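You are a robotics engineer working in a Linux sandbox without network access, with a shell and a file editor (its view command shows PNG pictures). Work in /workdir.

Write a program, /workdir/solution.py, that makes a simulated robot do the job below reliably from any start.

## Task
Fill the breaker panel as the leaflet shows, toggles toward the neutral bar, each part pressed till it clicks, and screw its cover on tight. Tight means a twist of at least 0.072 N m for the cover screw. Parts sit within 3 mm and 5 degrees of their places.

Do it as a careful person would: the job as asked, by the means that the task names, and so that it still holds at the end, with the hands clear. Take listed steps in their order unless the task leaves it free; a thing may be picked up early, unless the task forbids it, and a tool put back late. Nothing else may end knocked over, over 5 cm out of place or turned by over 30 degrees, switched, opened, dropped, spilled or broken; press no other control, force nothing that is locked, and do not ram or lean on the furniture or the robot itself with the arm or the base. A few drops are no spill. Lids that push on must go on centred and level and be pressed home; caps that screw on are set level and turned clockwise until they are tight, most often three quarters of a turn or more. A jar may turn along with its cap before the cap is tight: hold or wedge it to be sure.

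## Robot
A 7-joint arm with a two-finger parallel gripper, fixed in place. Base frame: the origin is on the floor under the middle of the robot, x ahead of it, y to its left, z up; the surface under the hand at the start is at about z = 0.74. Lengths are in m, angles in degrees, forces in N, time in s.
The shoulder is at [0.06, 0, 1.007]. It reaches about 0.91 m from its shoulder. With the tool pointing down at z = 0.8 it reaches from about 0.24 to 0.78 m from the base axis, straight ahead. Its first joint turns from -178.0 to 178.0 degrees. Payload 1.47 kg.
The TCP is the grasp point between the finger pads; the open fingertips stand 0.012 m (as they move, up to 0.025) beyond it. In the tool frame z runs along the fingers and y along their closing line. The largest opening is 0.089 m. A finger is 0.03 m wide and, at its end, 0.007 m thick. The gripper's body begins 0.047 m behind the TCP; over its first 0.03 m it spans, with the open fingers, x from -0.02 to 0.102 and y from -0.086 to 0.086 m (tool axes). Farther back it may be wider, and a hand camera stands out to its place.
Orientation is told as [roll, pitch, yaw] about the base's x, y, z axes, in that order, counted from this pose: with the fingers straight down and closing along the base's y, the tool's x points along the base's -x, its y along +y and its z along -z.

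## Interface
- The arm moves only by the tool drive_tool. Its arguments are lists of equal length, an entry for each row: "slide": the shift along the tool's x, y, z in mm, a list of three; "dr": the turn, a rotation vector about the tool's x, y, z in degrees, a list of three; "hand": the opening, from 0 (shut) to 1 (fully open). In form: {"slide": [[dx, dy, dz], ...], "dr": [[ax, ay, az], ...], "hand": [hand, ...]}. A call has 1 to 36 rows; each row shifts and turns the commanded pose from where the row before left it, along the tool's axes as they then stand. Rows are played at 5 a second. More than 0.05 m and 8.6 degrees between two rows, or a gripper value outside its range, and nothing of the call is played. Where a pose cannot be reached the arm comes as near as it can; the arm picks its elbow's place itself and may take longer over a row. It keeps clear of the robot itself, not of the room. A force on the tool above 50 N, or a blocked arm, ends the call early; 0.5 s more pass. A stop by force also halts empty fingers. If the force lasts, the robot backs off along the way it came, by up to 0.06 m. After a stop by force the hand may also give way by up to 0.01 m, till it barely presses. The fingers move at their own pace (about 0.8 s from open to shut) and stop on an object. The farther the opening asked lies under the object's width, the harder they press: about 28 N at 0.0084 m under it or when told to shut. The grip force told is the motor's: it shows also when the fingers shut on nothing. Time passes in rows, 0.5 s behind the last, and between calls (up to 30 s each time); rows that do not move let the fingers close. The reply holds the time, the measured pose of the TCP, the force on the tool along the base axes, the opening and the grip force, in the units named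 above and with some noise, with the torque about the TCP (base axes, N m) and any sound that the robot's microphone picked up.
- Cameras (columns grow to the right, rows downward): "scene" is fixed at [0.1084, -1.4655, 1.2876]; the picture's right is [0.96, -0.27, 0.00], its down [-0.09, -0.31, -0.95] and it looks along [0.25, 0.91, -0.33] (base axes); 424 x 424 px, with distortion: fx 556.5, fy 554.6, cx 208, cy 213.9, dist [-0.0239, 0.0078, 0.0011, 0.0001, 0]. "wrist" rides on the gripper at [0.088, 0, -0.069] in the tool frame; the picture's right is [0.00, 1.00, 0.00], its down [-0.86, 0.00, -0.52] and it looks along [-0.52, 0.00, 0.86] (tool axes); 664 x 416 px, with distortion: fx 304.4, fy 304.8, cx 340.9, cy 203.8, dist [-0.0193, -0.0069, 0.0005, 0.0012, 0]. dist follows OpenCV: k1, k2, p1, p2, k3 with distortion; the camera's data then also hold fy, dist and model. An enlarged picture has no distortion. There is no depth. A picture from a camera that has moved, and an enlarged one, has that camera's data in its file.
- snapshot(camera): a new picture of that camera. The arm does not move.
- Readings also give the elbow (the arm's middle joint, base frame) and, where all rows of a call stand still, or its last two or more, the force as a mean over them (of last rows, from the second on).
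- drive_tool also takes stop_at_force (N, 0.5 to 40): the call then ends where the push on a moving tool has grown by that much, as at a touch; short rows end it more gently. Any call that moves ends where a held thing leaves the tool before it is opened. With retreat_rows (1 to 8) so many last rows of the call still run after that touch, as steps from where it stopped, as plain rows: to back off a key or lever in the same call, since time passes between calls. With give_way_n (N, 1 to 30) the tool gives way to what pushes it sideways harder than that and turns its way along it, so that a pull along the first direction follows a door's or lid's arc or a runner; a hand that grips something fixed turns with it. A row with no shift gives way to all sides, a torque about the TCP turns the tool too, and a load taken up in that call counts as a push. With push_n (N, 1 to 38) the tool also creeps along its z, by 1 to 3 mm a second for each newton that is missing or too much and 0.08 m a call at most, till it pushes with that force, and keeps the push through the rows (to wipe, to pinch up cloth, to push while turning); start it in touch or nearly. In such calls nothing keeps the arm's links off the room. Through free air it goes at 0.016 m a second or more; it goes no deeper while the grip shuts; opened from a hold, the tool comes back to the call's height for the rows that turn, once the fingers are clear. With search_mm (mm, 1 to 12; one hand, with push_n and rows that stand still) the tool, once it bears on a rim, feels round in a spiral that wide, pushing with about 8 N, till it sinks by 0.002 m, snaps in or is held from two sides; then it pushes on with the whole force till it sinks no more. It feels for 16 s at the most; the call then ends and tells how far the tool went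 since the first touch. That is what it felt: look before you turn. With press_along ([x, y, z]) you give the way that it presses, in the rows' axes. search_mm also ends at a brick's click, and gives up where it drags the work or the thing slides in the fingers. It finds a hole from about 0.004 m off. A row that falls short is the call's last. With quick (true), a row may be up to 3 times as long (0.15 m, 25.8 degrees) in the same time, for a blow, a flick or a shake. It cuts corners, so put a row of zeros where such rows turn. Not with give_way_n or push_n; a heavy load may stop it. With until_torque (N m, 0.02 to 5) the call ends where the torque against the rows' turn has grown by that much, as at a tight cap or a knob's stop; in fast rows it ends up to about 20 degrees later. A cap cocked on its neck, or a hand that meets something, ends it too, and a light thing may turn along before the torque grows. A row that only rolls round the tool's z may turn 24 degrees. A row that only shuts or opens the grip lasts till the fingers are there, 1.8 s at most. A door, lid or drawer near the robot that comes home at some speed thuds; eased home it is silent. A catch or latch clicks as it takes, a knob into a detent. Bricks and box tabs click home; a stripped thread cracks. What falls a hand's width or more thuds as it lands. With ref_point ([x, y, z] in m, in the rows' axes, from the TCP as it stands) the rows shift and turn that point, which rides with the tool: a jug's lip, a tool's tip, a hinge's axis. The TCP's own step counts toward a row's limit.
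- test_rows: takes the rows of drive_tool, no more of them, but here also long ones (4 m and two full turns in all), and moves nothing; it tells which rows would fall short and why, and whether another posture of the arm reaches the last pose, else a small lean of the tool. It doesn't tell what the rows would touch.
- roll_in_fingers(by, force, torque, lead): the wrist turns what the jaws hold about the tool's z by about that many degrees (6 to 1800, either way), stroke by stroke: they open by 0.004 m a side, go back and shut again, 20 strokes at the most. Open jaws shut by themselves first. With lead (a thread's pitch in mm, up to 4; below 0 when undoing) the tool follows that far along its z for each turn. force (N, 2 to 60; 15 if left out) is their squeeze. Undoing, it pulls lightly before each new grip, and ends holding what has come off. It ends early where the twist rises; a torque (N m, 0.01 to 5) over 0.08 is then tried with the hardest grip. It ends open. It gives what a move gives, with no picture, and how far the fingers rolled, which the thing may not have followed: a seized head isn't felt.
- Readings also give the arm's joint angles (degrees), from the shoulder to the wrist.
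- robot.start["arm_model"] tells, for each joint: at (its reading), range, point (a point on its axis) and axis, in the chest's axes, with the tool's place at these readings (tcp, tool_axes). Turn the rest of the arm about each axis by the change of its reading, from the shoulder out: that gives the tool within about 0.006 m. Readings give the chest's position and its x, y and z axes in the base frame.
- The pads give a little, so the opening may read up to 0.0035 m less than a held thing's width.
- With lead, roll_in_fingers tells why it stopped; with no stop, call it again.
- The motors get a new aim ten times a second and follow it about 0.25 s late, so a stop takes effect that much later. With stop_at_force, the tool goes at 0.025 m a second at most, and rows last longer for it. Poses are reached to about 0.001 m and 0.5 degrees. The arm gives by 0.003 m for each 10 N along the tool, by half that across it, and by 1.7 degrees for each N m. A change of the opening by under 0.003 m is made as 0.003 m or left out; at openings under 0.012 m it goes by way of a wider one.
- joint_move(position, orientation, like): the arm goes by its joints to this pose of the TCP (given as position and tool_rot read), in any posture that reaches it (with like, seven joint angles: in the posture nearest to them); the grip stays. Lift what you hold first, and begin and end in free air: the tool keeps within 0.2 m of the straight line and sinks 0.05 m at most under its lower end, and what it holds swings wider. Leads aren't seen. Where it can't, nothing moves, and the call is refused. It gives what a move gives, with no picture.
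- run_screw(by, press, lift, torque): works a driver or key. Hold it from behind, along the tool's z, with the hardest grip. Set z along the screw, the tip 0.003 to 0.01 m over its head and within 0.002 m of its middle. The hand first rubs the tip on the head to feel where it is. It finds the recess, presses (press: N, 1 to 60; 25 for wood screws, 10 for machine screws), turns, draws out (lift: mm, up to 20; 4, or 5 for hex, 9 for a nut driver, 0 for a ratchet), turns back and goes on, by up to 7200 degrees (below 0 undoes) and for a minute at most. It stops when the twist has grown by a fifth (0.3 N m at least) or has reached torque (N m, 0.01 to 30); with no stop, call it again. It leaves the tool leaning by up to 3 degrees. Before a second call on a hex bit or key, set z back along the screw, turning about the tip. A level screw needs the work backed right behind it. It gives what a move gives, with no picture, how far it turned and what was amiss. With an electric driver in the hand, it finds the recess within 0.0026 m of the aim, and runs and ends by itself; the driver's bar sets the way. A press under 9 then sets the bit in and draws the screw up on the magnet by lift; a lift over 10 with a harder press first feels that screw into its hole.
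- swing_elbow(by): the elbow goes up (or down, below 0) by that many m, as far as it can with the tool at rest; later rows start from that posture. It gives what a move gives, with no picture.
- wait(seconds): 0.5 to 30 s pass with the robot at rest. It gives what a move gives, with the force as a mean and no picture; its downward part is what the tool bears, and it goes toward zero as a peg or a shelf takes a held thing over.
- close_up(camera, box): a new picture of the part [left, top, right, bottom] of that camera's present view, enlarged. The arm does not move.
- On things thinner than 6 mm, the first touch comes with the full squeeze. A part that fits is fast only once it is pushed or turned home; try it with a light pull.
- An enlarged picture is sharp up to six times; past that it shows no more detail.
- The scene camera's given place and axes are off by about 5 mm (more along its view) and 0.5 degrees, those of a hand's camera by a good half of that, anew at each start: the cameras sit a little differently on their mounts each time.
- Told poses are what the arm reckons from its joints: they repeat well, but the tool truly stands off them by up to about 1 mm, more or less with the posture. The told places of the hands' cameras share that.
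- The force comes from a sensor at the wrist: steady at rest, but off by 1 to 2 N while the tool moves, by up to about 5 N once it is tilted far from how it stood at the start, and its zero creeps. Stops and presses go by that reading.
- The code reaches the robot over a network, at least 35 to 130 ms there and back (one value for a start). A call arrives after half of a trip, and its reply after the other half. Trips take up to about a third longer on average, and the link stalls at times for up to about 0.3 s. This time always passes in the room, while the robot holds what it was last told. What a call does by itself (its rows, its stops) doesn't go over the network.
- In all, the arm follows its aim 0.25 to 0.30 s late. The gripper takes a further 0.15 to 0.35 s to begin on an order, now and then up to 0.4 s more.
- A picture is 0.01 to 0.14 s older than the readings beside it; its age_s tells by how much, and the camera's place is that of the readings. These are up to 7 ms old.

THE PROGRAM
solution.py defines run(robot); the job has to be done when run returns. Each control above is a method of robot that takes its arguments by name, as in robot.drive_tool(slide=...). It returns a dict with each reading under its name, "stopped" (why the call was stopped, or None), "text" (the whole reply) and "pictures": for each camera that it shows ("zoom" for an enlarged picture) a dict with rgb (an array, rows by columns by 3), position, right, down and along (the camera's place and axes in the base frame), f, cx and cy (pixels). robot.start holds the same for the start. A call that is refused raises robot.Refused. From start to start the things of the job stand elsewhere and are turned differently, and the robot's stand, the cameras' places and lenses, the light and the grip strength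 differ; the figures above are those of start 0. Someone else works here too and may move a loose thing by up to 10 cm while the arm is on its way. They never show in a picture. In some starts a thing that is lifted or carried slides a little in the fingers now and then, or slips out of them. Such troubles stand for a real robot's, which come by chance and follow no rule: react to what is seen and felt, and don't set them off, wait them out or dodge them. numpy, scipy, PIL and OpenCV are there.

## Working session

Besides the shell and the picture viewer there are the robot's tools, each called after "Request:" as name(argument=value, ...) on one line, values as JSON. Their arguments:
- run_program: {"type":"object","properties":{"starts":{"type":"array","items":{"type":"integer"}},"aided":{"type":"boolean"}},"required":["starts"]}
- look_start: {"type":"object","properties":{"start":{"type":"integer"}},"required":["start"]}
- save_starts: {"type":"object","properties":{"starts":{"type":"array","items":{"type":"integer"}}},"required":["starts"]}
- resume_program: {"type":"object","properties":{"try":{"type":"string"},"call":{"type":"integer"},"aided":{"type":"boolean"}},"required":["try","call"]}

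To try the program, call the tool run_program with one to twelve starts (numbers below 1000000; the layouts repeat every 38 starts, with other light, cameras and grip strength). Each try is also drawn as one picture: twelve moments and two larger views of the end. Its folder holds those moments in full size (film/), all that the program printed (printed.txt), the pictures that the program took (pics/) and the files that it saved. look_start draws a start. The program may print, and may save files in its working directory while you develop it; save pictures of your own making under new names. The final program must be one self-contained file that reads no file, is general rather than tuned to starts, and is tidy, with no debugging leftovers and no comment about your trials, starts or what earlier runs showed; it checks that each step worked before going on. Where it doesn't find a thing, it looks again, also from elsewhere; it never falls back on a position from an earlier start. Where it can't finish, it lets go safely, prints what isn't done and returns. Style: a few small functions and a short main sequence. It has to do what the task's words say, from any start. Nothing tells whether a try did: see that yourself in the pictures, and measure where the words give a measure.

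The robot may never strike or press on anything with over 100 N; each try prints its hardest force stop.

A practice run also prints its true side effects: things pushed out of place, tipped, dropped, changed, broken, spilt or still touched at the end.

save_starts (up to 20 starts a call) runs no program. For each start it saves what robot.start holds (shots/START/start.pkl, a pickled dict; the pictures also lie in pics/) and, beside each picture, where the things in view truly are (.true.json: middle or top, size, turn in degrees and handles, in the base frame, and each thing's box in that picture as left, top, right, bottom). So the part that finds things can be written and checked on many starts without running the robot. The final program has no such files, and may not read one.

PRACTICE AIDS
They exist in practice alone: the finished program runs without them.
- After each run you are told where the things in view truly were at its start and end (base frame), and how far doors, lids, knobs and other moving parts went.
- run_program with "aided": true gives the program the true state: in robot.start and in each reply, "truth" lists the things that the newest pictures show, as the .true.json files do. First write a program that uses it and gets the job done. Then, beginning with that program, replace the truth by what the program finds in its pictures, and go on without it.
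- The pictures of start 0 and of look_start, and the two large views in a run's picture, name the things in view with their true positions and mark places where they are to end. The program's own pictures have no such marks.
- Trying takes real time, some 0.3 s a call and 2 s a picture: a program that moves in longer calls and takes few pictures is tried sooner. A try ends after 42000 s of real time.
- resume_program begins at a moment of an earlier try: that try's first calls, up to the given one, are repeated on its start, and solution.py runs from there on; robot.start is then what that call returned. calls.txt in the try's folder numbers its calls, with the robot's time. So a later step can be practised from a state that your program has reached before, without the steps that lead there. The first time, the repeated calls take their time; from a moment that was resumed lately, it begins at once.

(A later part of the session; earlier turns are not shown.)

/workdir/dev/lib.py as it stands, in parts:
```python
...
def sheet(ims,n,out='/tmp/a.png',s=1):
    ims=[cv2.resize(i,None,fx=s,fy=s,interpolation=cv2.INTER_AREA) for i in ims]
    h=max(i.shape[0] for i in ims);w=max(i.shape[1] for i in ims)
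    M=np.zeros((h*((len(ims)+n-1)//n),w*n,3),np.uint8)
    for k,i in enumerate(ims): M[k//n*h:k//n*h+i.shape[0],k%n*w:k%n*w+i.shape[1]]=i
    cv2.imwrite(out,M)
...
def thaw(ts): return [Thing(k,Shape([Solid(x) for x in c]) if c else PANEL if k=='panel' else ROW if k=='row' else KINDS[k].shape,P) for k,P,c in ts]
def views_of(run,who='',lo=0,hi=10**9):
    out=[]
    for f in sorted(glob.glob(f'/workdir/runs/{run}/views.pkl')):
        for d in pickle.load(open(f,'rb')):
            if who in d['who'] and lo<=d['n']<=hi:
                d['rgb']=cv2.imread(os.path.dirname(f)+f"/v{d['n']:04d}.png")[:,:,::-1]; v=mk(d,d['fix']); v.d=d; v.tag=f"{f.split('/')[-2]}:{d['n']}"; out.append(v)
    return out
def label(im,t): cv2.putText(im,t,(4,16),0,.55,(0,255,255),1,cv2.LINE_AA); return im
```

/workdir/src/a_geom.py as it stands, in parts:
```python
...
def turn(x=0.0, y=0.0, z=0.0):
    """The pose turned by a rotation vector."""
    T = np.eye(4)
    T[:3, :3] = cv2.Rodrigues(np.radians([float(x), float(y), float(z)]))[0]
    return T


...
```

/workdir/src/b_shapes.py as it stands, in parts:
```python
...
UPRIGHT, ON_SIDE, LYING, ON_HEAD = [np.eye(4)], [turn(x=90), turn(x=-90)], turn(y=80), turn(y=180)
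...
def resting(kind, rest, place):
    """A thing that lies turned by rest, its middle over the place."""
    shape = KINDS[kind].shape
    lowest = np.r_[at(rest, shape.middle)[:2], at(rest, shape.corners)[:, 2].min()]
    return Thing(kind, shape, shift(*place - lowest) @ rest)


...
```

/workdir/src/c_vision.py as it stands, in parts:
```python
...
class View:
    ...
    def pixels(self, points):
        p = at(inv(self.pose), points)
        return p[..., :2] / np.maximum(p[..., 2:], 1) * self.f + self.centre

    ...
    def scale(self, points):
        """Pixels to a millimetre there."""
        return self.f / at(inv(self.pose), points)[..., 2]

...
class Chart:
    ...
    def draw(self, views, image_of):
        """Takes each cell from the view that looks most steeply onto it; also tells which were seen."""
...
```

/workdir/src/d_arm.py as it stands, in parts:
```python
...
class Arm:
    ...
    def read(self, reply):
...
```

Request:
run_program(starts=[60,64,130,123,121,133,58,59,62,115])

```text
start 60: the program ran to its end; ended at 2131 s after 1062 calls; force stops 0; side effects: none; picture: runs/052_start60/film.png
truly, at the start (base frame, m): panel cover middle [0.526, 0.485, 0.75], turned -112.0 degrees; fifteen amp breaker middle [0.533, -0.188, 0.752], turned 92.0 degrees; twenty amp breaker middle [0.492, -0.381, 0.752], turned 139.0 degrees; thirty amp breaker middle [0.439, 0.083, 0.752], turned 6.0 degrees; blank filler middle [0.731, -0.382, 0.752], turned 115.0 degrees; twenty amp breaker middle [0.438, -0.184, 0.752], turned 143.0 degrees; fifteen amp breaker middle [0.457, -0.071, 0.752], turned -169.0 degrees; twenty amp breaker middle [0.624, -0.12, 0.752], turned 134.0 degrees; neutral bar middle [0.709, 0.416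, 0.746], turned -74.0 degrees; cover screw middle [0.452, -0.307, 0.744], turned -176.0 degrees; cover screw middle [0.588, -0.031, 0.744], turned 44.0 degrees
truly, at the end (base frame, m): panel cover middle [0.611, 0.12, 0.802], turned -90.0 degrees; fifteen amp breaker middle [0.635, 0.069, 0.782], turned -90.0 degrees; twenty amp breaker middle [0.635, 0.044, 0.782], turned -90.0 degrees; thirty amp breaker middle [0.635, 0.145, 0.782], turned -90.0 degrees; blank filler middle [0.635, 0.12, 0.777], turned 90.0 degrees; twenty amp breaker middle [0.635, 0.171, 0.782], turned -90.0 degrees; fifteen amp breaker middle [0.635, 0.196, 0.782], turned -90.0 degrees; twenty amp breaker middle [0.635, 0.095, 0.782], turned -90.0 degrees; cover screw middle [0.635, 0.011, 0.79], turned -148.0 degrees; cross screwdriver middle [0.772, -0.163, 0.755], turned -68.0 degrees; breaker panel leaflet middle [0.894, 0.224, 0.873], turned -80.0 degrees
Trouble: the bar part could not be gripped where it lay.
Trouble: the fingers missed the bar part.
Trouble: the red part has slipped out.
Trouble: the red part has slipped out.
Trouble: the screw part could not be gripped where it lay.
Trouble: the screw part could not be gripped where it lay.
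The panel is filled and closed.

start 64: the program ran to its end; ended at 1394 s after 508 calls; force stops 0; side effects: none; picture: runs/052_start64/film.png
truly, at the start (base frame, m): panel cover middle [0.467, 0.36, 0.75], turned 113.0 degrees; fifteen amp breaker middle [0.433, -0.414, 0.752], turned 125.0 degrees; twenty amp breaker middle [0.527, -0.25, 0.752], turned 124.0 degrees; thirty amp breaker middle [0.318, -0.346, 0.752], turned 18.0 degrees; blank filler middle [0.426, -0.335, 0.752], turned -78.0 degrees; twenty amp breaker middle [0.31, -0.127, 0.752], turned 18.0 degrees; fifteen amp breaker middle [0.376, 0.059, 0.752], turned 149.0 degrees; twenty amp breaker middle [0.664, -0.137, 0.752], turned -41.0 degrees; neutral bar middle [0.644, 0.142, 0.746], turned 145.0 degrees; cover screw middle [0.373, -0.204, 0.743], turned 179.0 degrees; cover screw middle [0.348, -0.428, 0.743], turned 99.0 degrees
truly, at the end (base frame, m): panel cover middle [0.467, 0.36, 0.75], turned 113.0 degrees; fifteen amp breaker middle [0.433, -0.414, 0.752], turned 125.0 degrees; twenty amp breaker middle [0.527, -0.25, 0.752], turned 124.0 degrees; thirty amp breaker middle [0.318, -0.346, 0.752], turned 18.0 degrees; blank filler middle [0.426, -0.335, 0.752], turned -78.0 degrees; twenty amp breaker middle [0.31, -0.127, 0.752], turned 18.0 degrees; fifteen amp breaker middle [0.376, 0.059, 0.752], turned 149.0 degrees; twenty amp breaker middle [0.664, -0.137, 0.752], turned -41.0 degrees; neutral bar middle [0.656, 0.194, 0.79], turned -110.0 degrees; cover screw middle [0.373, -0.204, 0.743], turned 179.0 degrees; cover screw middle [0.348, -0.428, 0.743], turned 99.0 degrees
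Trouble: the bar part has slipped out.
Trouble: the bar part has slipped out.
Trouble: the bar part has slipped out.
Trouble: the fingers missed the bar part.
Trouble: the fingers missed the bar part.
Trouble: no bar part is in sight.
Trouble: no bar part is in sight.
Trouble: the fingers missed the bar part.
Trouble: no bar part is in sight.
Trouble: the fingers missed the bar part.
Trouble: no bar part is in sight.
Trouble: no bar part is in sight.
Trouble: no bar part is in sight.
Trouble: no bar part is in sight.
Not done: the neutral bar; part 1 of the row; part 2 of the row; part 3 of the row; part 4 of the row; part 5 of the row; part 6 of the row; part 7 of the row; the cover; setting the left screw; setting the right screw; tightening the left screw; tightening the right screw

start 130: the program ran to its end; ended at 1809 s after 922 calls; force stops 0; side effects: none; picture: runs/052_start130/film.png
truly, at the start (base frame, m): panel cover middle [0.128, 0.582, 0.75], turned -114.0 degrees; fifteen amp breaker middle [0.567, 0.041, 0.752], turned -56.0 degrees; twenty amp breaker middle [0.72, -0.006, 0.752], turned 15.0 degrees; thirty amp breaker middle [0.613, 0.179, 0.752], turned -68.0 degrees; blank filler middle [0.576, 0.397, 0.752], turned -134.0 degrees; twenty amp breaker middle [0.622, -0.096, 0.752], turned -34.0 degrees; fifteen amp breaker middle [0.366, 0.172, 0.752], turned -135.0 degrees; twenty amp breaker middle [0.452, 0.083, 0.752], turned -70.0 degrees; neutral bar middle [0.274, 0.715, 0.746], turned 137.0 degrees; cover screw middle [0.526, 0.141, 0.743], turned -99.0 degrees; cover screw middle [0.655, 0.049, 0.743], turned -157.0 degrees; breaker panel leaflet middle [0.565, 0.651, 0.873], turned -53.0 degrees
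truly, at the end (base frame, m): panel cover middle [0.418, 0.375, 0.802], turned -45.0 degrees; fifteen amp breaker middle [0.471, 0.356, 0.782], turned -45.0 degrees; twenty amp breaker middle [0.489, 0.338, 0.782], turned -45.0 degrees; thirty amp breaker middle [0.417, 0.41, 0.782], turned -45.0 degrees; blank filler middle [0.435, 0.392, 0.777], turned -45.0 degrees; twenty amp breaker middle [0.453, 0.374, 0.782], turned -45.0 degrees; fifteen amp breaker middle [0.381, 0.446, 0.782], turned -45.0 degrees; twenty amp breaker middle [0.399, 0.428, 0.782], turned -45.0 degrees; cover screw middle [0.358, 0.469, 0.79], turned 162.0 degrees; cover screw middle [0.512, 0.315, 0.79], turned -63.0 degrees; cross screwdriver middle [0.711, 0.238, 0.755], turned -38.0 degrees; breaker panel leaflet middle [0.565, 0.651, 0.873], turned -53.0 degrees
Trouble: the red part is not where it was.
The panel is filled and closed.

start 123: the program ran to its end; ended at 1495 s after 818 calls; force stops 0; side effects: none; picture: runs/052_start123/film.png
truly, at the start (base frame, m): panel cover middle [0.453, 0.23, 0.75], turned -179.0 degrees; fifteen amp breaker middle [0.624, -0.488, 0.752], turned 89.0 degrees; twenty amp breaker middle [0.347, 0.041, 0.752], turned 47.0 degrees; thirty amp breaker middle [0.401, -0.44, 0.752], turned 23.0 degrees; blank filler middle [0.493, -0.224, 0.77], turned -93.0 degrees; twenty amp breaker middle [0.334, -0.432, 0.752], turned 103.0 degrees; fifteen amp breaker middle [0.33, -0.081, 0.752], turned 108.0 degrees; twenty amp breaker middle [0.671, -0.021, 0.752], turned -144.0 degrees; neutral bar middle [0.656, 0.196, 0.746], turned -163.0 degrees; cover screw middle [0.659, -0.231, 0.744], turned -164.0 degrees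; cover screw middle [0.352, -0.196, 0.743], turned -169.0 degrees; cross screwdriver middle [0.596, -0.289, 0.755], turned -86.0 degrees
truly, at the end (base frame, m): panel cover middle [0.51, -0.029, 0.802], turned -90.0 degrees; fifteen amp breaker middle [0.535, -0.081, 0.782], turned -90.0 degrees; twenty amp breaker middle [0.535, 0.021, 0.782], turned -90.0 degrees; thirty amp breaker middle [0.535, -0.005, 0.782], turned -90.0 degrees; blank filler middle [0.535, -0.03, 0.777], turned -90.0 degrees; twenty amp breaker middle [0.535, -0.055, 0.782], turned -90.0 degrees; fifteen amp breaker middle [0.535, 0.046, 0.782], turned -90.0 degrees; twenty amp breaker middle [0.535, -0.106, 0.782], turned -90.0 degrees; cover screw middle [0.535, 0.079, 0.795], turned 105.0 degrees; cross screwdriver middle [0.596, -0.289, 0.755], turned -86.0 degrees; breaker panel leaflet middle [0.843, -0.093, 0.873], turned -94.0 degrees
Trouble: no screw part is in sight.
Trouble: no screw part is in sight.
Trouble: the screw part could not be gripped where it lay.
Trouble: no screw part is in sight.
Trouble: no screw part is in sight.
Trouble: no screw part is in sight.
Trouble: no screw part is in sight.
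Trouble: no screw part is in sight.
Trouble: no screw part is in sight.
Trouble: the screw part could not be gripped where it lay.
Trouble: no screw part is in sight.
Trouble: no screw part is in sight.
Trouble: the screw part could not be gripped where it lay.
Trouble: no screw part is in sight.
Not done: setting the right screw; tightening the left screw; tightening the right screw

start 121: the program ran to its end; ended at 1968 s after 972 calls; force stops 0; side effects: none; picture: runs/052_start121/film.png
truly, at the start (base frame, m): panel cover middle [0.135, 0.647, 0.75], turned 169.0 degrees; fifteen amp breaker middle [0.824, 0.153, 0.752], turned -114.0 degrees; twenty amp breaker middle [0.243, 0.31, 0.752], turned -161.0 degrees; thirty amp breaker middle [0.467, 0.209, 0.752], turned -151.0 degrees; blank filler middle [0.707, 0.003, 0.752], turned 59.0 degrees; twenty amp breaker middle [0.536, 0.14, 0.752], turned 137.0 degrees; fifteen amp breaker middle [0.505, 0.017, 0.752], turned 15.0 degrees; twenty amp breaker middle [0.412, 0.105, 0.752], turned 114.0 degrees; neutral bar middle [0.423, 0.602, 0.746], turned -22.0 degrees; cover screw middle [0.674, 0.097, 0.743], turned -124.0 degrees; cover screw middle [0.526, 0.301, 0.743], turned -28.0 degrees; cross screwdriver middle [0.666, 0.322, 0.755], turned -51.0 degrees; breaker panel leaflet middle [0.649, 0.591, 0.873], turned -43.0 degrees
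truly, at the end (base frame, m): panel cover middle [0.382, 0.411, 0.802], turned -45.0 degrees; fifteen amp breaker middle [0.435, 0.392, 0.782], turned -45.0 degrees; twenty amp breaker middle [0.364, 0.464, 0.782], turned -45.0 degrees; thirty amp breaker middle [0.382, 0.446, 0.782], turned -45.0 degrees; blank filler middle [0.4, 0.428, 0.777], turned -45.0 degrees; twenty amp breaker middle [0.453, 0.374, 0.782], turned -45.0 degrees; fifteen amp breaker middle [0.346, 0.482, 0.782], turned -45.0 degrees; twenty amp breaker middle [0.417, 0.41, 0.782], turned -45.0 degrees; cover screw middle [0.477, 0.351, 0.79], turned -73.0 degrees; cover screw middle [0.322, 0.505, 0.79], turned 131.0 degrees; cross screwdriver middle [0.666, 0.322, 0.755], turned -51.0 degrees; breaker panel leaflet middle [0.649, 0.591, 0.873], turned -43.0 degrees
Trouble: the red part is not where it was.
Trouble: the green part has slipped out.
Trouble: the red part has slipped out.
The panel is filled and closed.

start 133: the program ran to its end; ended at 1774 s after 835 calls; force stops 0; side effects: none; picture: runs/052_start133/film.png
truly, at the start (base frame, m): panel cover middle [0.436, 0.362, 0.75], turned -55.0 degrees; fifteen amp breaker middle [0.295, -0.089, 0.752], turned 14.0 degrees; twenty amp breaker middle [0.339, -0.379, 0.752], turned 97.0 degrees; thirty amp breaker middle [0.614, -0.117, 0.752], turned -6.0 degrees; blank filler middle [0.324, -0.252, 0.752], turned 165.0 degrees; twenty amp breaker middle [0.502, -0.293, 0.752], turned -143.0 degrees; fifteen amp breaker middle [0.441, -0.172, 0.752], turned 69.0 degrees; twenty amp breaker middle [0.291, 0.029, 0.752], turned 142.0 degrees; neutral bar middle [0.626, 0.286, 0.746], turned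 76.0 degrees; cover screw middle [0.416, -0.262, 0.744], turned -7.0 degrees; cover screw middle [0.436, -0.42, 0.744], turned -129.0 degrees
truly, at the end (base frame, m): panel cover middle [0.46, 0.019, 0.802], turned -90.0 degrees; fifteen amp breaker middle [0.485, 0.096, 0.782], turned -90.0 degrees; twenty amp breaker middle [0.485, -0.005, 0.782], turned -90.0 degrees; thirty amp breaker middle [0.485, 0.045, 0.782], turned -90.0 degrees; blank filler middle [0.485, 0.02, 0.777], turned 90.0 degrees; twenty amp breaker middle [0.485, -0.056, 0.782], turned -90.0 degrees; fifteen amp breaker middle [0.485, -0.031, 0.782], turned -90.0 degrees; twenty amp breaker middle [0.485, 0.071, 0.782], turned -90.0 degrees; cover screw middle [0.485, 0.129, 0.79], turned 79.0 degrees; cover screw middle [0.485, -0.089, 0.79], turned -86.0 degrees; cross screwdriver middle [0.625, -0.287, 0.755], turned -90.0 degrees; breaker panel leaflet middle [0.794, -0.06, 0.873], turned -89.0 degrees
The panel is filled and closed.

start 58: the program ran to its end; ended at 1788 s after 891 calls; force stops 0; side effects: none; picture: runs/052_start58/film.png
truly, at the start (base frame, m): panel cover middle [0.393, 0.215, 0.75], turned -17.0 degrees; fifteen amp breaker middle [0.377, -0.598, 0.752], turned -59.0 degrees; twenty amp breaker middle [0.338, -0.462, 0.752], turned -132.0 degrees; thirty amp breaker middle [0.292, -0.164, 0.752], turned 156.0 degrees; blank filler middle [0.587, -0.607, 0.752], turned 128.0 degrees; twenty amp breaker middle [0.363, -0.357, 0.752], turned -96.0 degrees; fifteen amp breaker middle [0.302, -0.284, 0.752], turned 19.0 degrees; twenty amp breaker middle [0.607, -0.246, 0.752], turned 113.0 degrees; neutral bar middle [0.67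, 0.147, 0.746], turned -49.0 degrees; cover screw middle [0.41, -0.199, 0.747], turned -118.0 degrees; cover screw middle [0.576, -0.414, 0.744], turned -55.0 degrees; breaker panel leaflet middle [0.783, -0.128, 0.873], turned -92.0 degrees
truly, at the end (base frame, m): panel cover middle [0.46, -0.13, 0.802], turned -90.0 degrees; fifteen amp breaker middle [0.485, -0.181, 0.782], turned -90.0 degrees; twenty amp breaker middle [0.485, -0.155, 0.782], turned -90.0 degrees; thirty amp breaker middle [0.485, -0.105, 0.782], turned -90.0 degrees; blank filler middle [0.485, -0.13, 0.777], turned -90.0 degrees; twenty amp breaker middle [0.485, -0.079, 0.782], turned -90.0 degrees; fifteen amp breaker middle [0.485, -0.054, 0.782], turned -90.0 degrees; twenty amp breaker middle [0.485, -0.206, 0.783], turned -90.0 degrees; cover screw middle [0.485, -0.239, 0.79], turned -77.0 degrees; cover screw middle [0.485, -0.021, 0.79], turned 82.0 degrees; cross screwdriver middle [0.633, -0.441, 0.755], turned -95.0 degrees; breaker panel leaflet middle [0.783, -0.128, 0.873], turned -92.0 degrees
The panel is filled and closed.

start 59: the program ran to its end; ended at 1972 s after 1006 calls; force stops 1, the hardest at 50 N; side effects: none; picture: runs/052_start59/film.png
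truly, at the start (base frame, m): panel cover middle [0.023, 0.659, 0.75], turned 113.0 degrees; fifteen amp breaker middle [0.239, 0.335, 0.752], turned 161.0 degrees; twenty amp breaker middle [0.52, 0.247, 0.752], turned -31.0 degrees; thirty amp breaker middle [0.548, 0.004, 0.752], turned -39.0 degrees; blank filler middle [0.423, 0.214, 0.752], turned -173.0 degrees; twenty amp breaker middle [0.691, 0.08, 0.752], turned -47.0 degrees; fifteen amp breaker middle [0.501, 0.392, 0.776], turned -27.0 degrees; twenty amp breaker middle [0.472, 0.106, 0.752], turned 155.0 degrees; neutral bar middle [0.307, 0.625, 0.746], turned 44.0 degrees; cover screw middle [0.353, 0.244, 0.743], turned -63.0 degrees; cover screw middle [0.466, 0.304, 0.744], turned 147.0 degrees; cross screwdriver middle [0.648, 0.306, 0.755], turned -50.0 degrees
truly, at the end (base frame, m): panel cover middle [0.346, 0.446, 0.802], turned -45.0 degrees; fifteen amp breaker middle [0.4, 0.427, 0.782], turned -45.0 degrees; twenty amp breaker middle [0.382, 0.445, 0.782], turned -45.0 degrees; thirty amp breaker middle [0.346, 0.481, 0.782], turned -45.0 degrees; blank filler middle [0.364, 0.463, 0.777], turned -45.0 degrees; twenty amp breaker middle [0.418, 0.409, 0.782], turned -45.0 degrees; fifteen amp breaker middle [0.31, 0.517, 0.782], turned -45.0 degrees; twenty amp breaker middle [0.328, 0.499, 0.782], turned -45.0 degrees; cover screw middle [0.441, 0.386, 0.79], turned -74.0 degrees; cover screw middle [0.287, 0.54, 0.79], turned 147.0 degrees; cross screwdriver middle [0.648, 0.306, 0.755], turned -50.0 degrees; breaker panel leaflet middle [0.531, 0.7, 0.873], turned -42.0 degrees
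Trouble: the red part has slipped out.
Trouble: the red part has slipped out.
Trouble: the green part has slipped out.
Trouble: the white part has slipped out.
Trouble: the red part has slipped out.
The panel is filled and closed.

start 62: the program ran to its end; ended at 2257 s after 1121 calls; force stops 0; side effects: none; picture: runs/052_start62/film.png
truly, at the start (base frame, m): panel cover middle [0.448, 0.329, 0.75], turned 162.0 degrees; fifteen amp breaker middle [0.657, -0.064, 0.752], turned -165.0 degrees; twenty amp breaker middle [0.354, -0.078, 0.752], turned -133.0 degrees; thirty amp breaker middle [0.59, -0.219, 0.752], turned -126.0 degrees; blank filler middle [0.53, -0.459, 0.752], turned 9.0 degrees; twenty amp breaker middle [0.422, -0.188, 0.752], turned -94.0 degrees; fifteen amp breaker middle [0.419, -0.483, 0.752], turned -28.0 degrees; twenty amp breaker middle [0.665, 0.104, 0.752], turned -169.0 degrees; neutral bar middle [0.631, 0.237, 0.746], turned 85.0 degrees; cover screw middle [0.434, -0.264, 0.744], turned -147.0 degrees; cover screw middle [0.341, -0.34, 0.743], turned -115.0 degrees; cross screwdriver middle [0.631, -0.229, 0.755], turned -103.0 degrees
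truly, at the end (base frame, m): panel cover middle [0.51, 0.019, 0.802], turned -90.0 degrees; fifteen amp breaker middle [0.535, -0.031, 0.783], turned -90.0 degrees; twenty amp breaker middle [0.535, 0.071, 0.782], turned -90.0 degrees; thirty amp breaker middle [0.535, 0.045, 0.782], turned -90.0 degrees; blank filler middle [0.535, 0.02, 0.777], turned -90.0 degrees; twenty amp breaker middle [0.535, -0.005, 0.782], turned -90.0 degrees; fifteen amp breaker middle [0.535, 0.096, 0.782], turned -90.0 degrees; twenty amp breaker middle [0.535, -0.056, 0.782], turned -90.0 degrees; cover screw middle [0.535, -0.089, 0.79], turned -86.0 degrees; cover screw middle [0.535, 0.129, 0.79], turned 71.0 degrees; cross screwdriver middle [0.631, -0.229, 0.755], turned -103.0 degrees; breaker panel leaflet middle [0.828, -0.015, 0.873], turned -89.0 degrees
Trouble: the bar part has slipped out.
Trouble: the bar part has slipped out.
Trouble: the green part could not be gripped where it lay.
Trouble: the red part has slipped out.
Trouble: the red part has slipped out.
Trouble: the cover part has slipped out.
Trouble: the fingers missed the cover part.
The panel is filled and closed.

start 115: the program ran to its end; ended at 1900 s after 938 calls; force stops 0; side effects: none; picture: runs/052_start115/film.png
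truly, at the start (base frame, m): panel cover middle [0.2, 0.489, 0.75], turned -12.0 degrees; fifteen amp breaker middle [0.86, 0.024, 0.752], turned -24.0 degrees; twenty amp breaker middle [0.673, 0.122, 0.752], turned 129.0 degrees; thirty amp breaker middle [0.554, 0.055, 0.752], turned 17.0 degrees; blank filler middle [0.759, -0.076, 0.752], turned 90.0 degrees; twenty amp breaker middle [0.732, -0.13, 0.752], turned -110.0 degrees; fifteen amp breaker middle [0.422, 0.141, 0.752], turned 152.0 degrees; twenty amp breaker middle [0.742, 0.303, 0.752], turned 89.0 degrees; neutral bar middle [0.4, 0.666, 0.746], turned -92.0 degrees; cover screw middle [0.571, 0.145, 0.744], turned -149.0 degrees; cover screw middle [0.677, 0.087, 0.744], turned 24.0 degrees
truly, at the end (base frame, m): panel cover middle [0.488, 0.303, 0.802], turned -45.0 degrees; fifteen amp breaker middle [0.542, 0.286, 0.782], turned -45.0 degrees; twenty amp breaker middle [0.47, 0.358, 0.782], turned -45.0 degrees; thirty amp breaker middle [0.488, 0.34, 0.782], turned -45.0 degrees; blank filler middle [0.506, 0.322, 0.777], turned -45.0 degrees; twenty amp breaker middle [0.524, 0.304, 0.782], turned -45.0 degrees; fifteen amp breaker middle [0.452, 0.375, 0.782], turned -45.0 degrees; twenty amp breaker middle [0.56, 0.268, 0.782], turned -45.0 degrees; cover screw middle [0.583, 0.245, 0.79], turned -64.0 degrees; cover screw middle [0.429, 0.399, 0.79], turned 143.0 degrees; cross screwdriver middle [0.756, 0.166, 0.755], turned -44.0 degrees; breaker panel leaflet middle [0.737, 0.54, 0.873], turned -45.0 degrees
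Trouble: the white part has slipped out.
Trouble: the cover part has slipped out.
The panel is filled and closed.
```

```bash
cd /workdir; grep -n -E "TROUBLE|locate|next_move|survey|swept|fallen" runs/052_start64/log.txt | sed -E "s/\[\('cover.*(\('bar[^)]*\)).*/\1/" | cut -c1-150 | sed -n 2,34p; cat src/cc_stray.py
```

```text
35:[46 93.8] locate bar [644.0, 144.2, 746.0] up [-1.0, 0.0, 0.0] 
36:[46 93.8] next_move bar [644.0, 144.0, 746.0] w 16 play 12.0 flaw 8.0 slant 30.0 -> 60.0 [610.0, 180.0, 790.0] cpu 1.02
43:[53 111.7] put TROUBLE the bar part has slipped out
53:[68 132.2] survey ('bar', 619, 163)
63:[76 158.6] locate bar [621.5, 163.7, 746.0] up [-1.0, 0.0, 0.0] 
64:[76 158.6] next_move bar [622.0, 164.0, 746.0] w 16 play 12.0 flaw 10.1 slant 15.0 -> 75.0 [610.0, 180.0, 790.0] cpu 0.39
71:[83 176.6] put TROUBLE the bar part has slipped out
81:[98 196.7] survey ('bar', 676, 179)
91:[106 216.2] locate bar [676.7, 180.2, 746.0] up [-1.0, 0.0, 0.0] 
92:[106 216.2] next_move bar [677.0, 180.0, 746.0] w 16 play 12.0 flaw 8.0 slant 30.0 -> 60.0 [650.0, 200.0, 790.0] cpu 0.28
105:[118 245.3] next_move bar [650.0, 200.0, 790.0] w 12 play 12.0 flaw 11.0 slant 60.0 -> 30.0 [610.0, 180.0, 750.0] cpu 0.09
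113:[126 261.6] put TROUBLE the bar part has slipped out
128:[152 313.1] fallen bar [407.0, -135.0, 841.0] [0.5, 0.8, 0.3] 1.0 cpu 9.76
129:[152 313.1] survey ('bar', 407, -135)
130:[152 313.1] locate bar [407.1, -135.1, 840.8] up [0.5, 0.8, 0.3] stray
131:[152 313.1] next_move bar [407.0, -135.0, 841.0] w 16 play 12.0 flaw 1.43 slant 57.69 -> 0.0 [430.0, -540.0, 746.0] cpu 0.51
137:[158 337.6] take TROUBLE the fingers missed the bar part
153:[185 397.1] fallen bar [404.0, -158.0, 832.0] [0.3, 0.7, -0.6] 1.0 cpu 9.87
154:[185 397.1] survey ('bar', 404, -158)
155:[185 397.1] locate bar [404.4, -157.7, 831.8] up [0.3, 0.7, -0.6] stray
156:[185 397.1] next_move bar [404.0, -158.0, 832.0] w 12 play 12.0 flaw 1.43 slant 53.19 -> 0.0 [430.0, -540.0, 750.0] cpu 0.16
162:[191 418.6] take TROUBLE the fingers missed the bar part
180:[220 472.9] fallen bar None cpu 40.02
185:[228 513.2] fallen bar None cpu 9.31
186:[228 513.2] survey [('cover', 466, 360), ('blue', 375, 59), ('red', 663, -137), ('green', 318, -346), ('white', 425, -334), ('red', 526, -249), ('
187:[228 513.2] locate TROUBLE no bar part is in sight
202:[254 574.6] fallen bar None cpu 36.82
207:[262 617.5] fallen bar None cpu 17.06
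208:[262 617.5] survey [('cover', 466, 360), ('blue', 375, 59), ('red', 526, -249), ('green', 318, -345), ('white', 426, -334), ('red', 663, -137), ('
209:[262 617.5] locate TROUBLE no bar part is in sight
224:[288 689.4] fallen bar [349.0, -40.0, 826.0] [-0.3, 0.9, 0.4] 1.0 cpu 8.46
225:[288 689.4] survey ('bar', 349, -40)
226:[288 689.4] locate bar [348.9, -40.0, 826.2] up [-0.3, 0.9, 0.4] stray


# ---------------------------------------------------------------- things that fell

TWINS = {BREAKER: [np.eye(4), turn(z=180)], BAR: KINDS["bar"].rests}


class Evidence:
    """For every other pixel of a view: how high the known things stand, and what speaks for a light or a dark part."""

    def __init__(self, view, earlier, colour, known):
        self.view, pixels = view, np.mgrid[:view.size[1]:2, :view.size[0]:2][::-1].transpose(1, 2, 0)
        self.ground = view.ground(pixels, TABLE)
        self.relief = np.full(pixels.shape[:2], TABLE)
        for thing in known:
            mask, back = view.cover([thing])[::2, ::2], inv(thing.pose)
            if mask.any():
                share = thing.shape.screen(at(back, self.ground[mask]), at(back, view.eye))
                self.relief[mask] = np.maximum(self.relief[mask], TABLE + share * (view.eye[2] - TABLE))
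        was = np.median(view.smooth, axis=(0, 1))
        if earlier:
            was = earlier.sample(earlier.smooth, earlier.pixels(view.ground(pixels, TABLE + 15)))
        rise = np.log((view.smooth[::2, ::2] + 25) / (was + 25))
        tones = {name: tone[::2, ::2] for name, tone in view.tones.items()}
        pale = ramp(rise[..., 2], 0.12, 0.3) * (tones["white"] + tones["wood"]) * (was.min(-1) > 0)
        light = pale if colour == "white" else tones[colour]
        dark = tones["dark"] * ramp(np.abs(rise).max(2), 0.15, 0.4)
        self.free = view.free[::2, ::2] & ~view.cover([t for t in known if t.shape is not PANEL], 1)[::2, ::2]
        self.signs = np.stack([light - 0.7 * (1 - light), 0.2 * dark - 0.7 * (1 - tones["dark"])])
        self.signs = np.minimum(self.signs, self.free) * view.free[::2, ::2]

    def guesses(self, count, near, reach, rng):
        """Places near a spot that lie on the rays through pixels of the light part."""
        ground, relief = (values[self.signs[0] > 0.5] for values in (self.ground, self.relief))
        if not len(ground):
            return ground
        some = rng.integers(len(ground), size=count)
        share = (relief[some] - TABLE + rng.uniform(0, 80, count)) / (self.view.eye[2] - TABLE)
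        places = ground[some] + share[:, None] * (self.view.eye - ground[some])
        return places[np.linalg.norm((places - near)[:, :2], axis=1) < reach]

    def support(self, points, normals, dark):
        """How far the view speaks for each of many surfaces."""
        cells = (self.view.pixels(points) / 2 + 0.5).astype(int)
        inside = np.clip(cells, 0, np.array(self.relief.shape[::-1]) - 1)
        column, row = inside[..., 0], inside[..., 1]
        rays = self.view.eye - points
        facing = np.maximum(np.einsum("tpk,tpk->tp", normals, rays), 0) / np.linalg.norm(rays, axis=2)
        shown = (cells == inside).all(2) & (points[..., 2] > self.relief[row, column] - 2)
        return (self.signs[dark, row, column] * facing * shown).mean(1)


def likeliest_poses(evidences, shape, middles, rng):
    """Tries many ways for a shape to lie round the middles and betters the best; gives poses and their support."""
    places, normals, dark = shape.skin

    def support(middles, turns):
        axes = turns.as_matrix().transpose(0, 2, 1)
        points = places @ axes + middles[:, None]
        return 4 * np.mean([e.support(points, normals @ axes, dark) for e in evidences], axis=0)

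    turns = Rotation.random(len(middles), rng)
    if shape is COVER:
        turns = Rotation.from_euler("zxy", rng.uniform(-1, 1, (len(middles), 3)) * [180, 25, 25], degrees=True)
    scores = np.concatenate([support(middles[n:n + 900], turns[n:n + 900]) for n in range(0, len(middles), 900)])
    for count, spread in zip(np.geomspace(300, 4, 24).astype(int), np.geomspace(0.25, 0.025, 24)):
        best = np.argsort(-scores)[:count].repeat(900 // count)
        noise = rng.normal(0, spread, (len(best), 6)) * (np.arange(len(best)) % (900 // count) > 0)[:, None]
        middles = middles[best] + 0.6 * shape.radius * noise[:, :3]
        turns = Rotation.from_rotvec(noise[:, 3:]) * turns[best]
        scores = support(middles, turns)
        fittest = scores.reshape(count, -1).argmax(1) + np.arange(count) * (900 // count)
        middles, turns, scores = middles[fittest], turns[fittest], scores[fittest]
    return [(shift(*middle) @ turn(*rotation) @ shift(*-shape.middle), score)
            for middle, rotation, score in zip(middles, turns.as_rotvec(degrees=True), scores)]


def fallen(views, earlier, kind, known, near, reach):
    """A thing of a kind within reach of a spot, however it lies, or None; earlier views show the place without it."""
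    shape, colour, _ = KINDS[kind]
    rng, evidences = np.random.default_rng(0), [Evidence(v, old, colour, known) for v, old in zip(views, earlier)]
    best, most, spans = None, 1.35, np.array([6, 3, 1.5, 1]) * (1 + (shape is COVER))
    for wider in (1, 1, 1.7, 1.7):
        middles = np.vstack([e.guesses(6000 // len(views), near, wider * reach, rng) for e in evidences])
        for pose, support in likeliest_poses(evidences, shape, middles, rng) if len(middles) > 300 else []:
            for twin in TWINS.get(shape, UPRIGHT):
                thing = Thing(kind, shape, pose @ twin, stray=True)
                quality = fit(thing, views, (5, 5, 5, 8, 8, 8), known, spans)
                if support + 2 * quality > most and clearance(thing, known) > -6:
                    best, most = thing, support + 2 * quality
        if most > 1.9:
            break
    return best
```

```bash
cd /workdir; n=$(grep -n "STEP set_screw 109" runs/052_start123/log.txt | cut -d: -f1); grep -m1 survey runs/052_start123/log.txt | sed 's/.*bar//' ; tail -n +$n runs/052_start123/log.txt | grep -E "STEP|TROUBLE|locate|next_move|survey|swept|screw_near|screws_on" | cut -c1-170 | head -36
```

```text
', 657, 198), ('clutter', 525, -415), ('clutter', 602, -288), ('clutter', 650, -216), ('screw', 354, -193)] cpu 18.11
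[377 774.9] STEP set_screw 109.0
[394 797.5] screw_near [-178.91, -171.12, 5.0] 0.17 0.8899999856948853
[394 797.5] locate screw [353.1, -195.9, 743.0] up [-1.0, 0.0, 0.2] 
[394 797.5] next_move screw [353.0, -196.0, 743.0] w 9 play 5 flaw 0.48 slant 0.0 -> 0.0 [430.0, -280.0, 744.0] cpu 1.26
[410 833.1] screw_near [-111.39, -245.14, 5.8] 0.17 0.9100000262260437
[410 833.1] locate screw [430.5, -279.6, 743.8] up [-1.0, 0.0, 0.2] 
[410 833.1] next_move screw [430.0, -280.0, 744.0] w 9 play 12.0 flaw 0.0 slant 0.0 cpu 0.01
[433 877.3] STEP set_screw -109.0
[446 896.0] locate TROUBLE no screw part is in sight
[472 935.1] screws_on []
[472 935.1] survey [('clutter', 517, -416), ('clutter', 601, -286), ('clutter', 647, -217)] cpu 7.74
[472 935.1] locate TROUBLE no screw part is in sight
[498 976.4] screws_on []
[498 976.4] survey [('clutter', 525, -415), ('clutter', 603, -288), ('screw', 672, -226), ('screw', 661, -231)] cpu 5.93
[504 989.7] screw_near [130.92, -198.57, 5.0] 0.17 0.8899999856948853
[504 989.7] locate screw [660.9, -230.1, 743.0] up [-1.0, 0.0, 0.2] 
[504 989.7] swept cpu 0.0
[504 989.7] next_move TROUBLE the screw part could not be gripped where it lay
[532 1039.1] screws_on []
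[532 1039.1] survey [('clutter', 517, -415), ('clutter', 604, -287), ('clutter', 648, -218)] cpu 6.54
[532 1039.1] locate TROUBLE no screw part is in sight
[558 1079.4] screws_on []
[558 1079.4] survey [('clutter', 516, -414), ('clutter', 601, -287), ('clutter', 649, -218)] cpu 6.12
[558 1079.4] locate TROUBLE no screw part is in sight
[584 1119.7] screws_on []
[584 1119.7] survey [('clutter', 525, -415), ('clutter', 602, -288), ('clutter', 649, -218)] cpu 5.02
[584 1119.7] locate TROUBLE no screw part is in sight
[610 1158.3] screws_on []
[610 1158.3] survey [('clutter', 525, -416), ('clutter', 602, -288), ('clutter', 650, -215)] cpu 5.37
[610 1158.3] locate TROUBLE no screw part is in sight
[636 1196.8] screws_on []
[636 1196.8] survey [('clutter', 516, -416), ('clutter', 601, -288), ('clutter', 649, -217)] cpu 6.63
[636 1196.8] locate TROUBLE no screw part is in sight
[662 1238.2] screws_on []
[662 1238.2] survey [('clutter', 517, -415), ('clutter', 601, -289), ('clutter', 649, -217)] cpu 7.47
[662 1238.2] locate TROUBLE no screw part is in sight
```

```bash
cd /workdir; sed -n '/^def specks/,$p' src/c_vision.py; cat > /tmp/v.py <<'E'
exec(open('/workdir/dev/lib.py').read())
vs=views_of('052_start123','',470,504); ims=[]
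for v in vs:
    if 'survey' in v.d['who'] and 'panel_views' not in v.d['who'] or 'inspect' in v.d['who']:
        p=v.pixels(np.array([660,-230,743.]))
        if (p>0).all() and (p<v.size).all(): ims.append(label(draw(v,[t for t in thaw(v.d['things']) if t.kind=='clutter']),v.tag))
print(len(ims)); sheet(ims[:1]+ims[-3:],2,s=.9)
E
python3 /tmp/v.py
```

```text
def specks(chart, views, others, margin, above=0):
    """How much each cell of a chart stands out from the lines and areas around it."""
    total, count = np.zeros(chart.points.shape[:2]), np.zeros(chart.points.shape[:2])
    lines = [np.ones(size, np.uint8) for size in ((1, int(10 / chart.cell) * 2 + 1), (int(10 / chart.cell) * 2 + 1, 1))]
    for view in views:
        pixels = view.pixels(chart.points)
        image = view.sample(np.log(view.smooth[..., 2] + 30), pixels)
        opened = np.maximum(*[cv2.morphologyEx(image, cv2.MORPH_OPEN, line) for line in lines])
        closed = np.minimum(*[cv2.morphologyEx(image, cv2.MORPH_CLOSE, line) for line in lines])
        seen = view.sample(view.free & ~view.cover(others, margin, above), pixels) > 0.99
        total, count = total + seen * (closed - opened), count + seen
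    return total / np.maximum(count, 1)


def screws_in(views, panel, known, table):
    """The specks on the table that may be screws, the plainest first."""
    chart = Chart(shift(z=4) @ panel.pose, (-300, 300), (-750, 750), 1.5)
    scores = blurred(specks(chart, views, known, 8), 2)
    peaks = (scores == ndimage.maximum_filter(scores, 11)) & (scores > 0.12)
    places = chart.points[peaks][np.argsort(-scores[peaks])] - 4 * UP
    return [resting("screw", LYING, place)
            for place in places[inset(table, places) > 5][:5]]


def screws_on(views, earlier, panel, level, known):
    """The specks over a level of the panel that may be screws: what glints, or what differs from earlier views."""
    chart, total, count = Chart(panel.pose @ shift(z=level + 4), (-118, 69), (-123, 124), 1.0), 0, 0
    for view, old in zip(views, earlier):
        image, was = (v and v.sample(np.log(v.smooth[..., 2] + 60), v.pixels(chart.points)) for v in (view, old))
        seen = view.sees(chart.points, known) & (not old or old.sees(chart.points))
        if old:
            image = np.abs(image - np.clip(image, ndimage.minimum_filter(was, 3), ndimage.maximum_filter(was, 3)))
        total += seen * np.minimum(blurred(without_lines(image, 11), 1.5), 0.25)
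        count += seen
    scores = blurred(total / np.maximum(count, 3), 1.5)
    peaks = (scores == ndimage.maximum_filter(scores, 25)) & (scores > 0.08)
    places = chart.points[peaks][np.argsort(-scores[peaks])[:3]] - 4 * UP
    return [Thing("screw", SCREW, resting("screw", LYING, place).pose, stray=True) for place in places]


def roughness_in(chart, views, known):
    """How much fine detail, other than long lines, the views show at each cell of a chart."""
    total = 0
    for view in views:
        image = view.sample(np.log(view.rgb[..., 2] + 40.0), view.pixels(chart.points))
        rough = blurred(np.abs(blurred(image, 0.7) - blurred(image, 3)), 1.5)
        total += np.sqrt(without_lines(rough, 61)) * view.sees(chart.points, known)
    return np.dstack([total] * 3)


def rough_screws(views, guess, panel, known):
    """Screws that look roughly like what lies or stands near a guess, each with the axes of its heading."""
    ground, white = (rectangle((-14, 14), (-9, 9), 0), (0, 0, 0)), (1, 1, 1)
    lying = [ground, (rectangle((4.5, 9), (-4.8, 4.8), 0), white), (rectangle((-9, 5), (-2.8, 2.8), 0), white)]
    standing = [ground, (ring(5, 0), white)]
    for rise in (0, 3, 7, 12, 17) if guess.stray else (0,):
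        level = np.r_[guess.middle[:2], guess.lowest + rise + 4]
        chart = Chart(frame(level, panel.pose[:3, 1], UP), (-27, 27), (-27, 27), 0.33)
        roughness = roughness_in(chart, views, known)
        for rest, patches, headings in ((LYING, lying, range(0, 360, 10)), (ON_HEAD, standing, [0])):
            pose, likeness = chart.match(roughness, patches, headings)
            axes = frame([0, 0, 0], pose[:3, 1], UP)
            if likeness > 0.6 - 0.2 * guess.stray:
                yield resting("screw", axes @ rest, pose[:3, 3] - 4 * UP), axes


def screw_near(views, guess, panel, known):
    """The screw near a guess whose outline fits best and that neither floats nor sinks in, or None."""
    best, most = None, 0.58
    for screw, axes in rough_screws(views, guess, panel, known):
        lies = screw.pose[2, 2] > -0.5
        quality = refit(screw, views, (1.5, 1.5, 2 * guess.stray, 0, 18 * guess.stray * lies, 6 * lies), known, axes)
        off = clearance(screw, known) * guess.stray
        quality -= 0.02 * abs(off) + 0.06 * max(0, guess.lowest - screw.lowest - 1)
        if quality > most:
            best, most = Thing("screw", SCREW, shift(z=max(0, -off)) @ screw.pose, guess.stray), quality
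        if most > 0.83:
            break
    return best


class Chart:
    """A level grid of cells for views from above; rows run along its frame's y, columns along x."""

    def __init__(self, pose, x, y, cell):
        self.pose, self.cell = pose @ shift(x[0], y[0]), cell
        xs, ys = np.meshgrid(np.arange(0, x[1] - x[0], cell), np.arange(0, y[1] - y[0], cell))
        self.points = at(self.pose, np.dstack([xs, ys, 0 * xs]))

    def cells(self, points):
        return at(inv(self.pose), points)[..., :2] / self.cell

    def draw(self, views, image_of):
        """Takes each cell from the view that looks most steeply onto it; also tells which were seen."""
        chart, nearest = None, np.full(self.points.shape[:2], np.inf)
        for view in views:
            pixels = view.pixels(self.points)
            values = view.sample(image_of(view), pixels)
            off = np.linalg.norm((self.points - view.eye)[..., :2], axis=2)
            take = (view.sample(view.free, pixels) > 0.99) & (off < nearest)
            chart = np.zeros_like(values) if chart is None else chart
            chart[take], nearest[take] = values[take], off[take]
        return chart, np.isfinite(nearest)

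    def match(self, image, patches, headings):
        """The pose and likeness where a drawing of coloured patches, the first the largest, fits best."""
        middle, best = patches[0][0].mean(0) * [1, 1, 0], (None, -1.0)
        half = np.ceil(np.ptp(patches[0][0], axis=0)[:2] / 2 / self.cell).astype(int)
        drawing = np.zeros((2 * half[1] + 1, 2 * half[0] + 1, 3), np.float32)
        drawing[:] = patches[0][1]
        for corners, colour in patches[1:]:
            outline = ((corners - middle)[:, :2] / self.cell + half) * 16
            cv2.fillConvexPoly(drawing, outline.round().astype(np.int32), colour, shift=4)
        side = int(np.hypot(*image.shape[:2]))
        for angle in headings:
            warp = cv2.getRotationMatrix2D((image.shape[1] / 2, image.shape[0] / 2), float(angle), 1)
            warp[:, 2] += (side - np.array(image.shape[1::-1])) / 2
            turned = cv2.warpAffine(image, warp, (side, side))
            _, likeness, _, corner = cv2.minMaxLoc(cv2.matchTemplate(turned, drawing, cv2.TM_CCOEFF_NORMED))
            if likeness > best[1]:
                x, y = cv2.invertAffineTransform(warp) @ [*(corner + half), 1] * self.cell
                best = self.pose @ shift(x, y) @ turn(z=angle) @ shift(*-middle), likeness
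        return best


def panel_in(view, near=None):
    """The panel's pose by its row of copper contacts, or None."""
    if near is None:
        chart, headings = Chart(shift(z=TABLE + SOCKET), (100, 850), (-600, 700), 3.0), range(0, 180, 4)
    else:
        chart, headings = Chart(near @ shift(z=SOCKET), (-70, 70), (-135, 135), 1.0), range(-6, 7, 2)
    image, _ = chart.draw([view], lambda v: v.smooth)
    warmth = np.clip(image[..., :1] - image[..., 2:], 0, None).repeat(3, axis=2)
    patches = [(rectangle((-33, 33), (-92, 92), 0), (0, 0, 0))] + [(c, (1, 1, 1)) for c in CONTACTS]
    pose, likeness = chart.match(warmth, patches, headings)
    if likeness < 0.55:
        return None
    strip = Chart(shift(z=RIM), (-114, -76), (-115, 115), 4).points
    return min((shift(z=-SOCKET) @ pose @ turn(z=angle) for angle in ((0, 180) if near is None else (0,))),
               key=lambda way: view.sample(view.tones["wood"], view.pixels(at(way, strip))).mean())


def calibrate(panel, views):
    """Fits the panel's pose and the camera's true place to the views; tells the misfit that is left."""
    marks = np.vstack([rectangle((-30, 30), (-85, 85), SOCKET), [[0, POST, RIM], [0, -POST, RIM]]])
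    first, sightings = panel.pose, []
    for view in views:
        seen = Thing("panel", PANEL, panel_in(view, first))
        if seen.pose is not None and fit(seen, [view], (5, 5, 8, 1, 1, 2), spans=(3, 2, 1, 0.6)) > 0.85:
            sightings.append((view, view.pixels(at(seen.pose, marks))))
    if len(sightings) < 4:
        return np.inf

    def misfit(x):
        panel.pose = first @ motion([*x[:3], 0, 0, x[3]])
        views[0].fix[:] = motion(x[4:])
        parts = [(view.pixels(at(panel.pose, marks)) - pixels).ravel() / view.scale(panel.middle)
                 for view, pixels in sightings]
        return np.concatenate(parts + [0.6 * x[2:3], 0.6 * x[4:] / [2, 2, 4, 0.3, 0.3, 0.3]])

    return np.sqrt(np.mean(misfit(least_squares(misfit, np.zeros(10)).x) ** 2))
5
```

View /tmp/a.png

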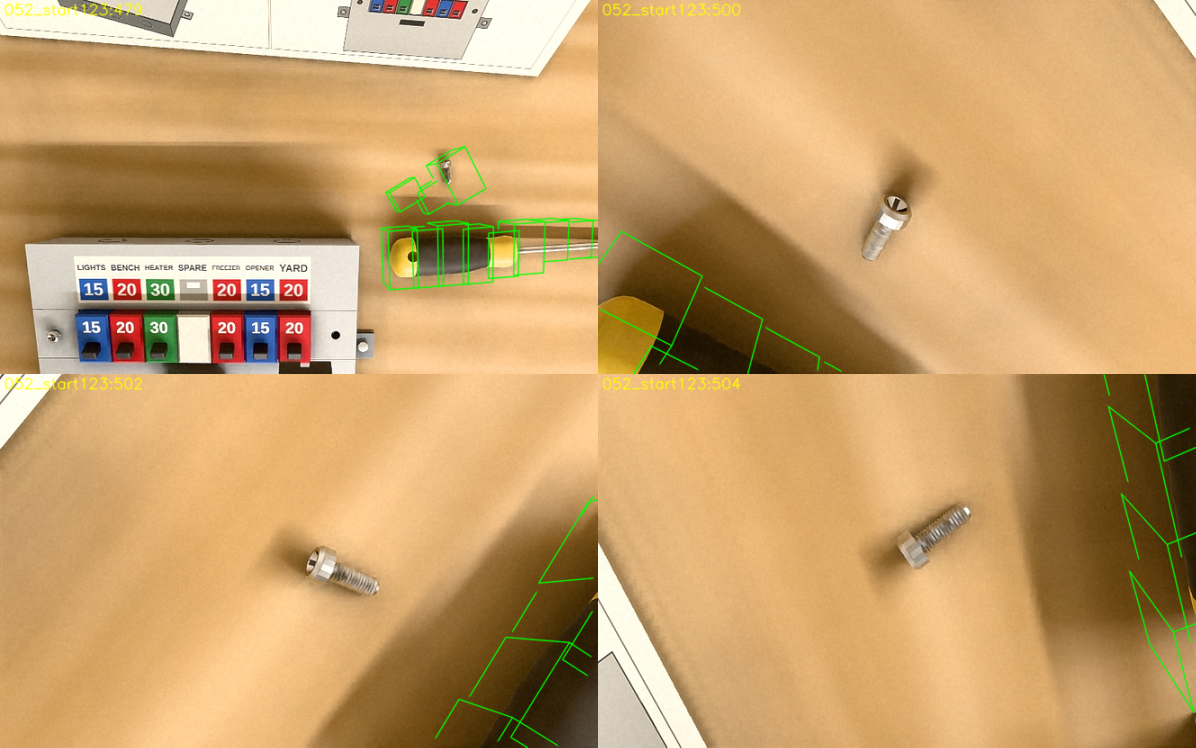

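```bash
cd /workdir; cat > /tmp/v.py <<'E'
exec(open('/workdir/dev/lib.py').read())
vs=views_of('052_start64','',127,270); ims=[]
for v in vs:
    p=v.pixels(np.array([656,194,790.]))
    if (p>20).all() and (p<v.size-20).all():
        print(v.tag,v.d['who'][:50],p.round(),round(v.scale(np.array([656,194,790.])),1))
        t=resting('bar',turn(z=-110+90)@ON_SIDE[0],[656,194,740]); r=int(70*v.scale(t.middle)); x,y=p.astype(int)
        im=cv2.copyMakeBorder(v.rgb[:,:,::-1],r,r,r,r,0)[y:y+2*r,x:x+2*r]
        ims.append(label(cv2.resize(im,(300,300),interpolation=cv2.INTER_CUBIC),v.tag[-3:]))
sheet(ims[:12],4)
E
python3 /tmp/v.py | head -30
```

```text
052_start64:131 look<survey<persist<logged [522. 239.] 1.5
052_start64:152 look<panel_views<find_strays<survey [206. 390.] 1.0
052_start64:164 look<survey<persist<logged [590. 284.] 1.5
052_start64:166 look<survey<persist<logged [ 36. 284.] 1.5
052_start64:185 look<panel_views<find_strays<survey [210. 389.] 1.0
052_start64:189 take<fetch<fit_bar<persist [224. 297.] 1.0
052_start64:199 look<survey<persist<logged [449. 194.] 1.5
052_start64:220 look<panel_views<find_strays<survey [208. 391.] 1.0
052_start64:233 look<survey<persist<logged [521. 239.] 1.5
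052_start64:254 look<panel_views<find_strays<survey [208. 389.] 1.0
052_start64:267 look<survey<persist<logged [592. 284.] 1.5
052_start64:269 look<survey<persist<logged [ 37. 283.] 1.5
```

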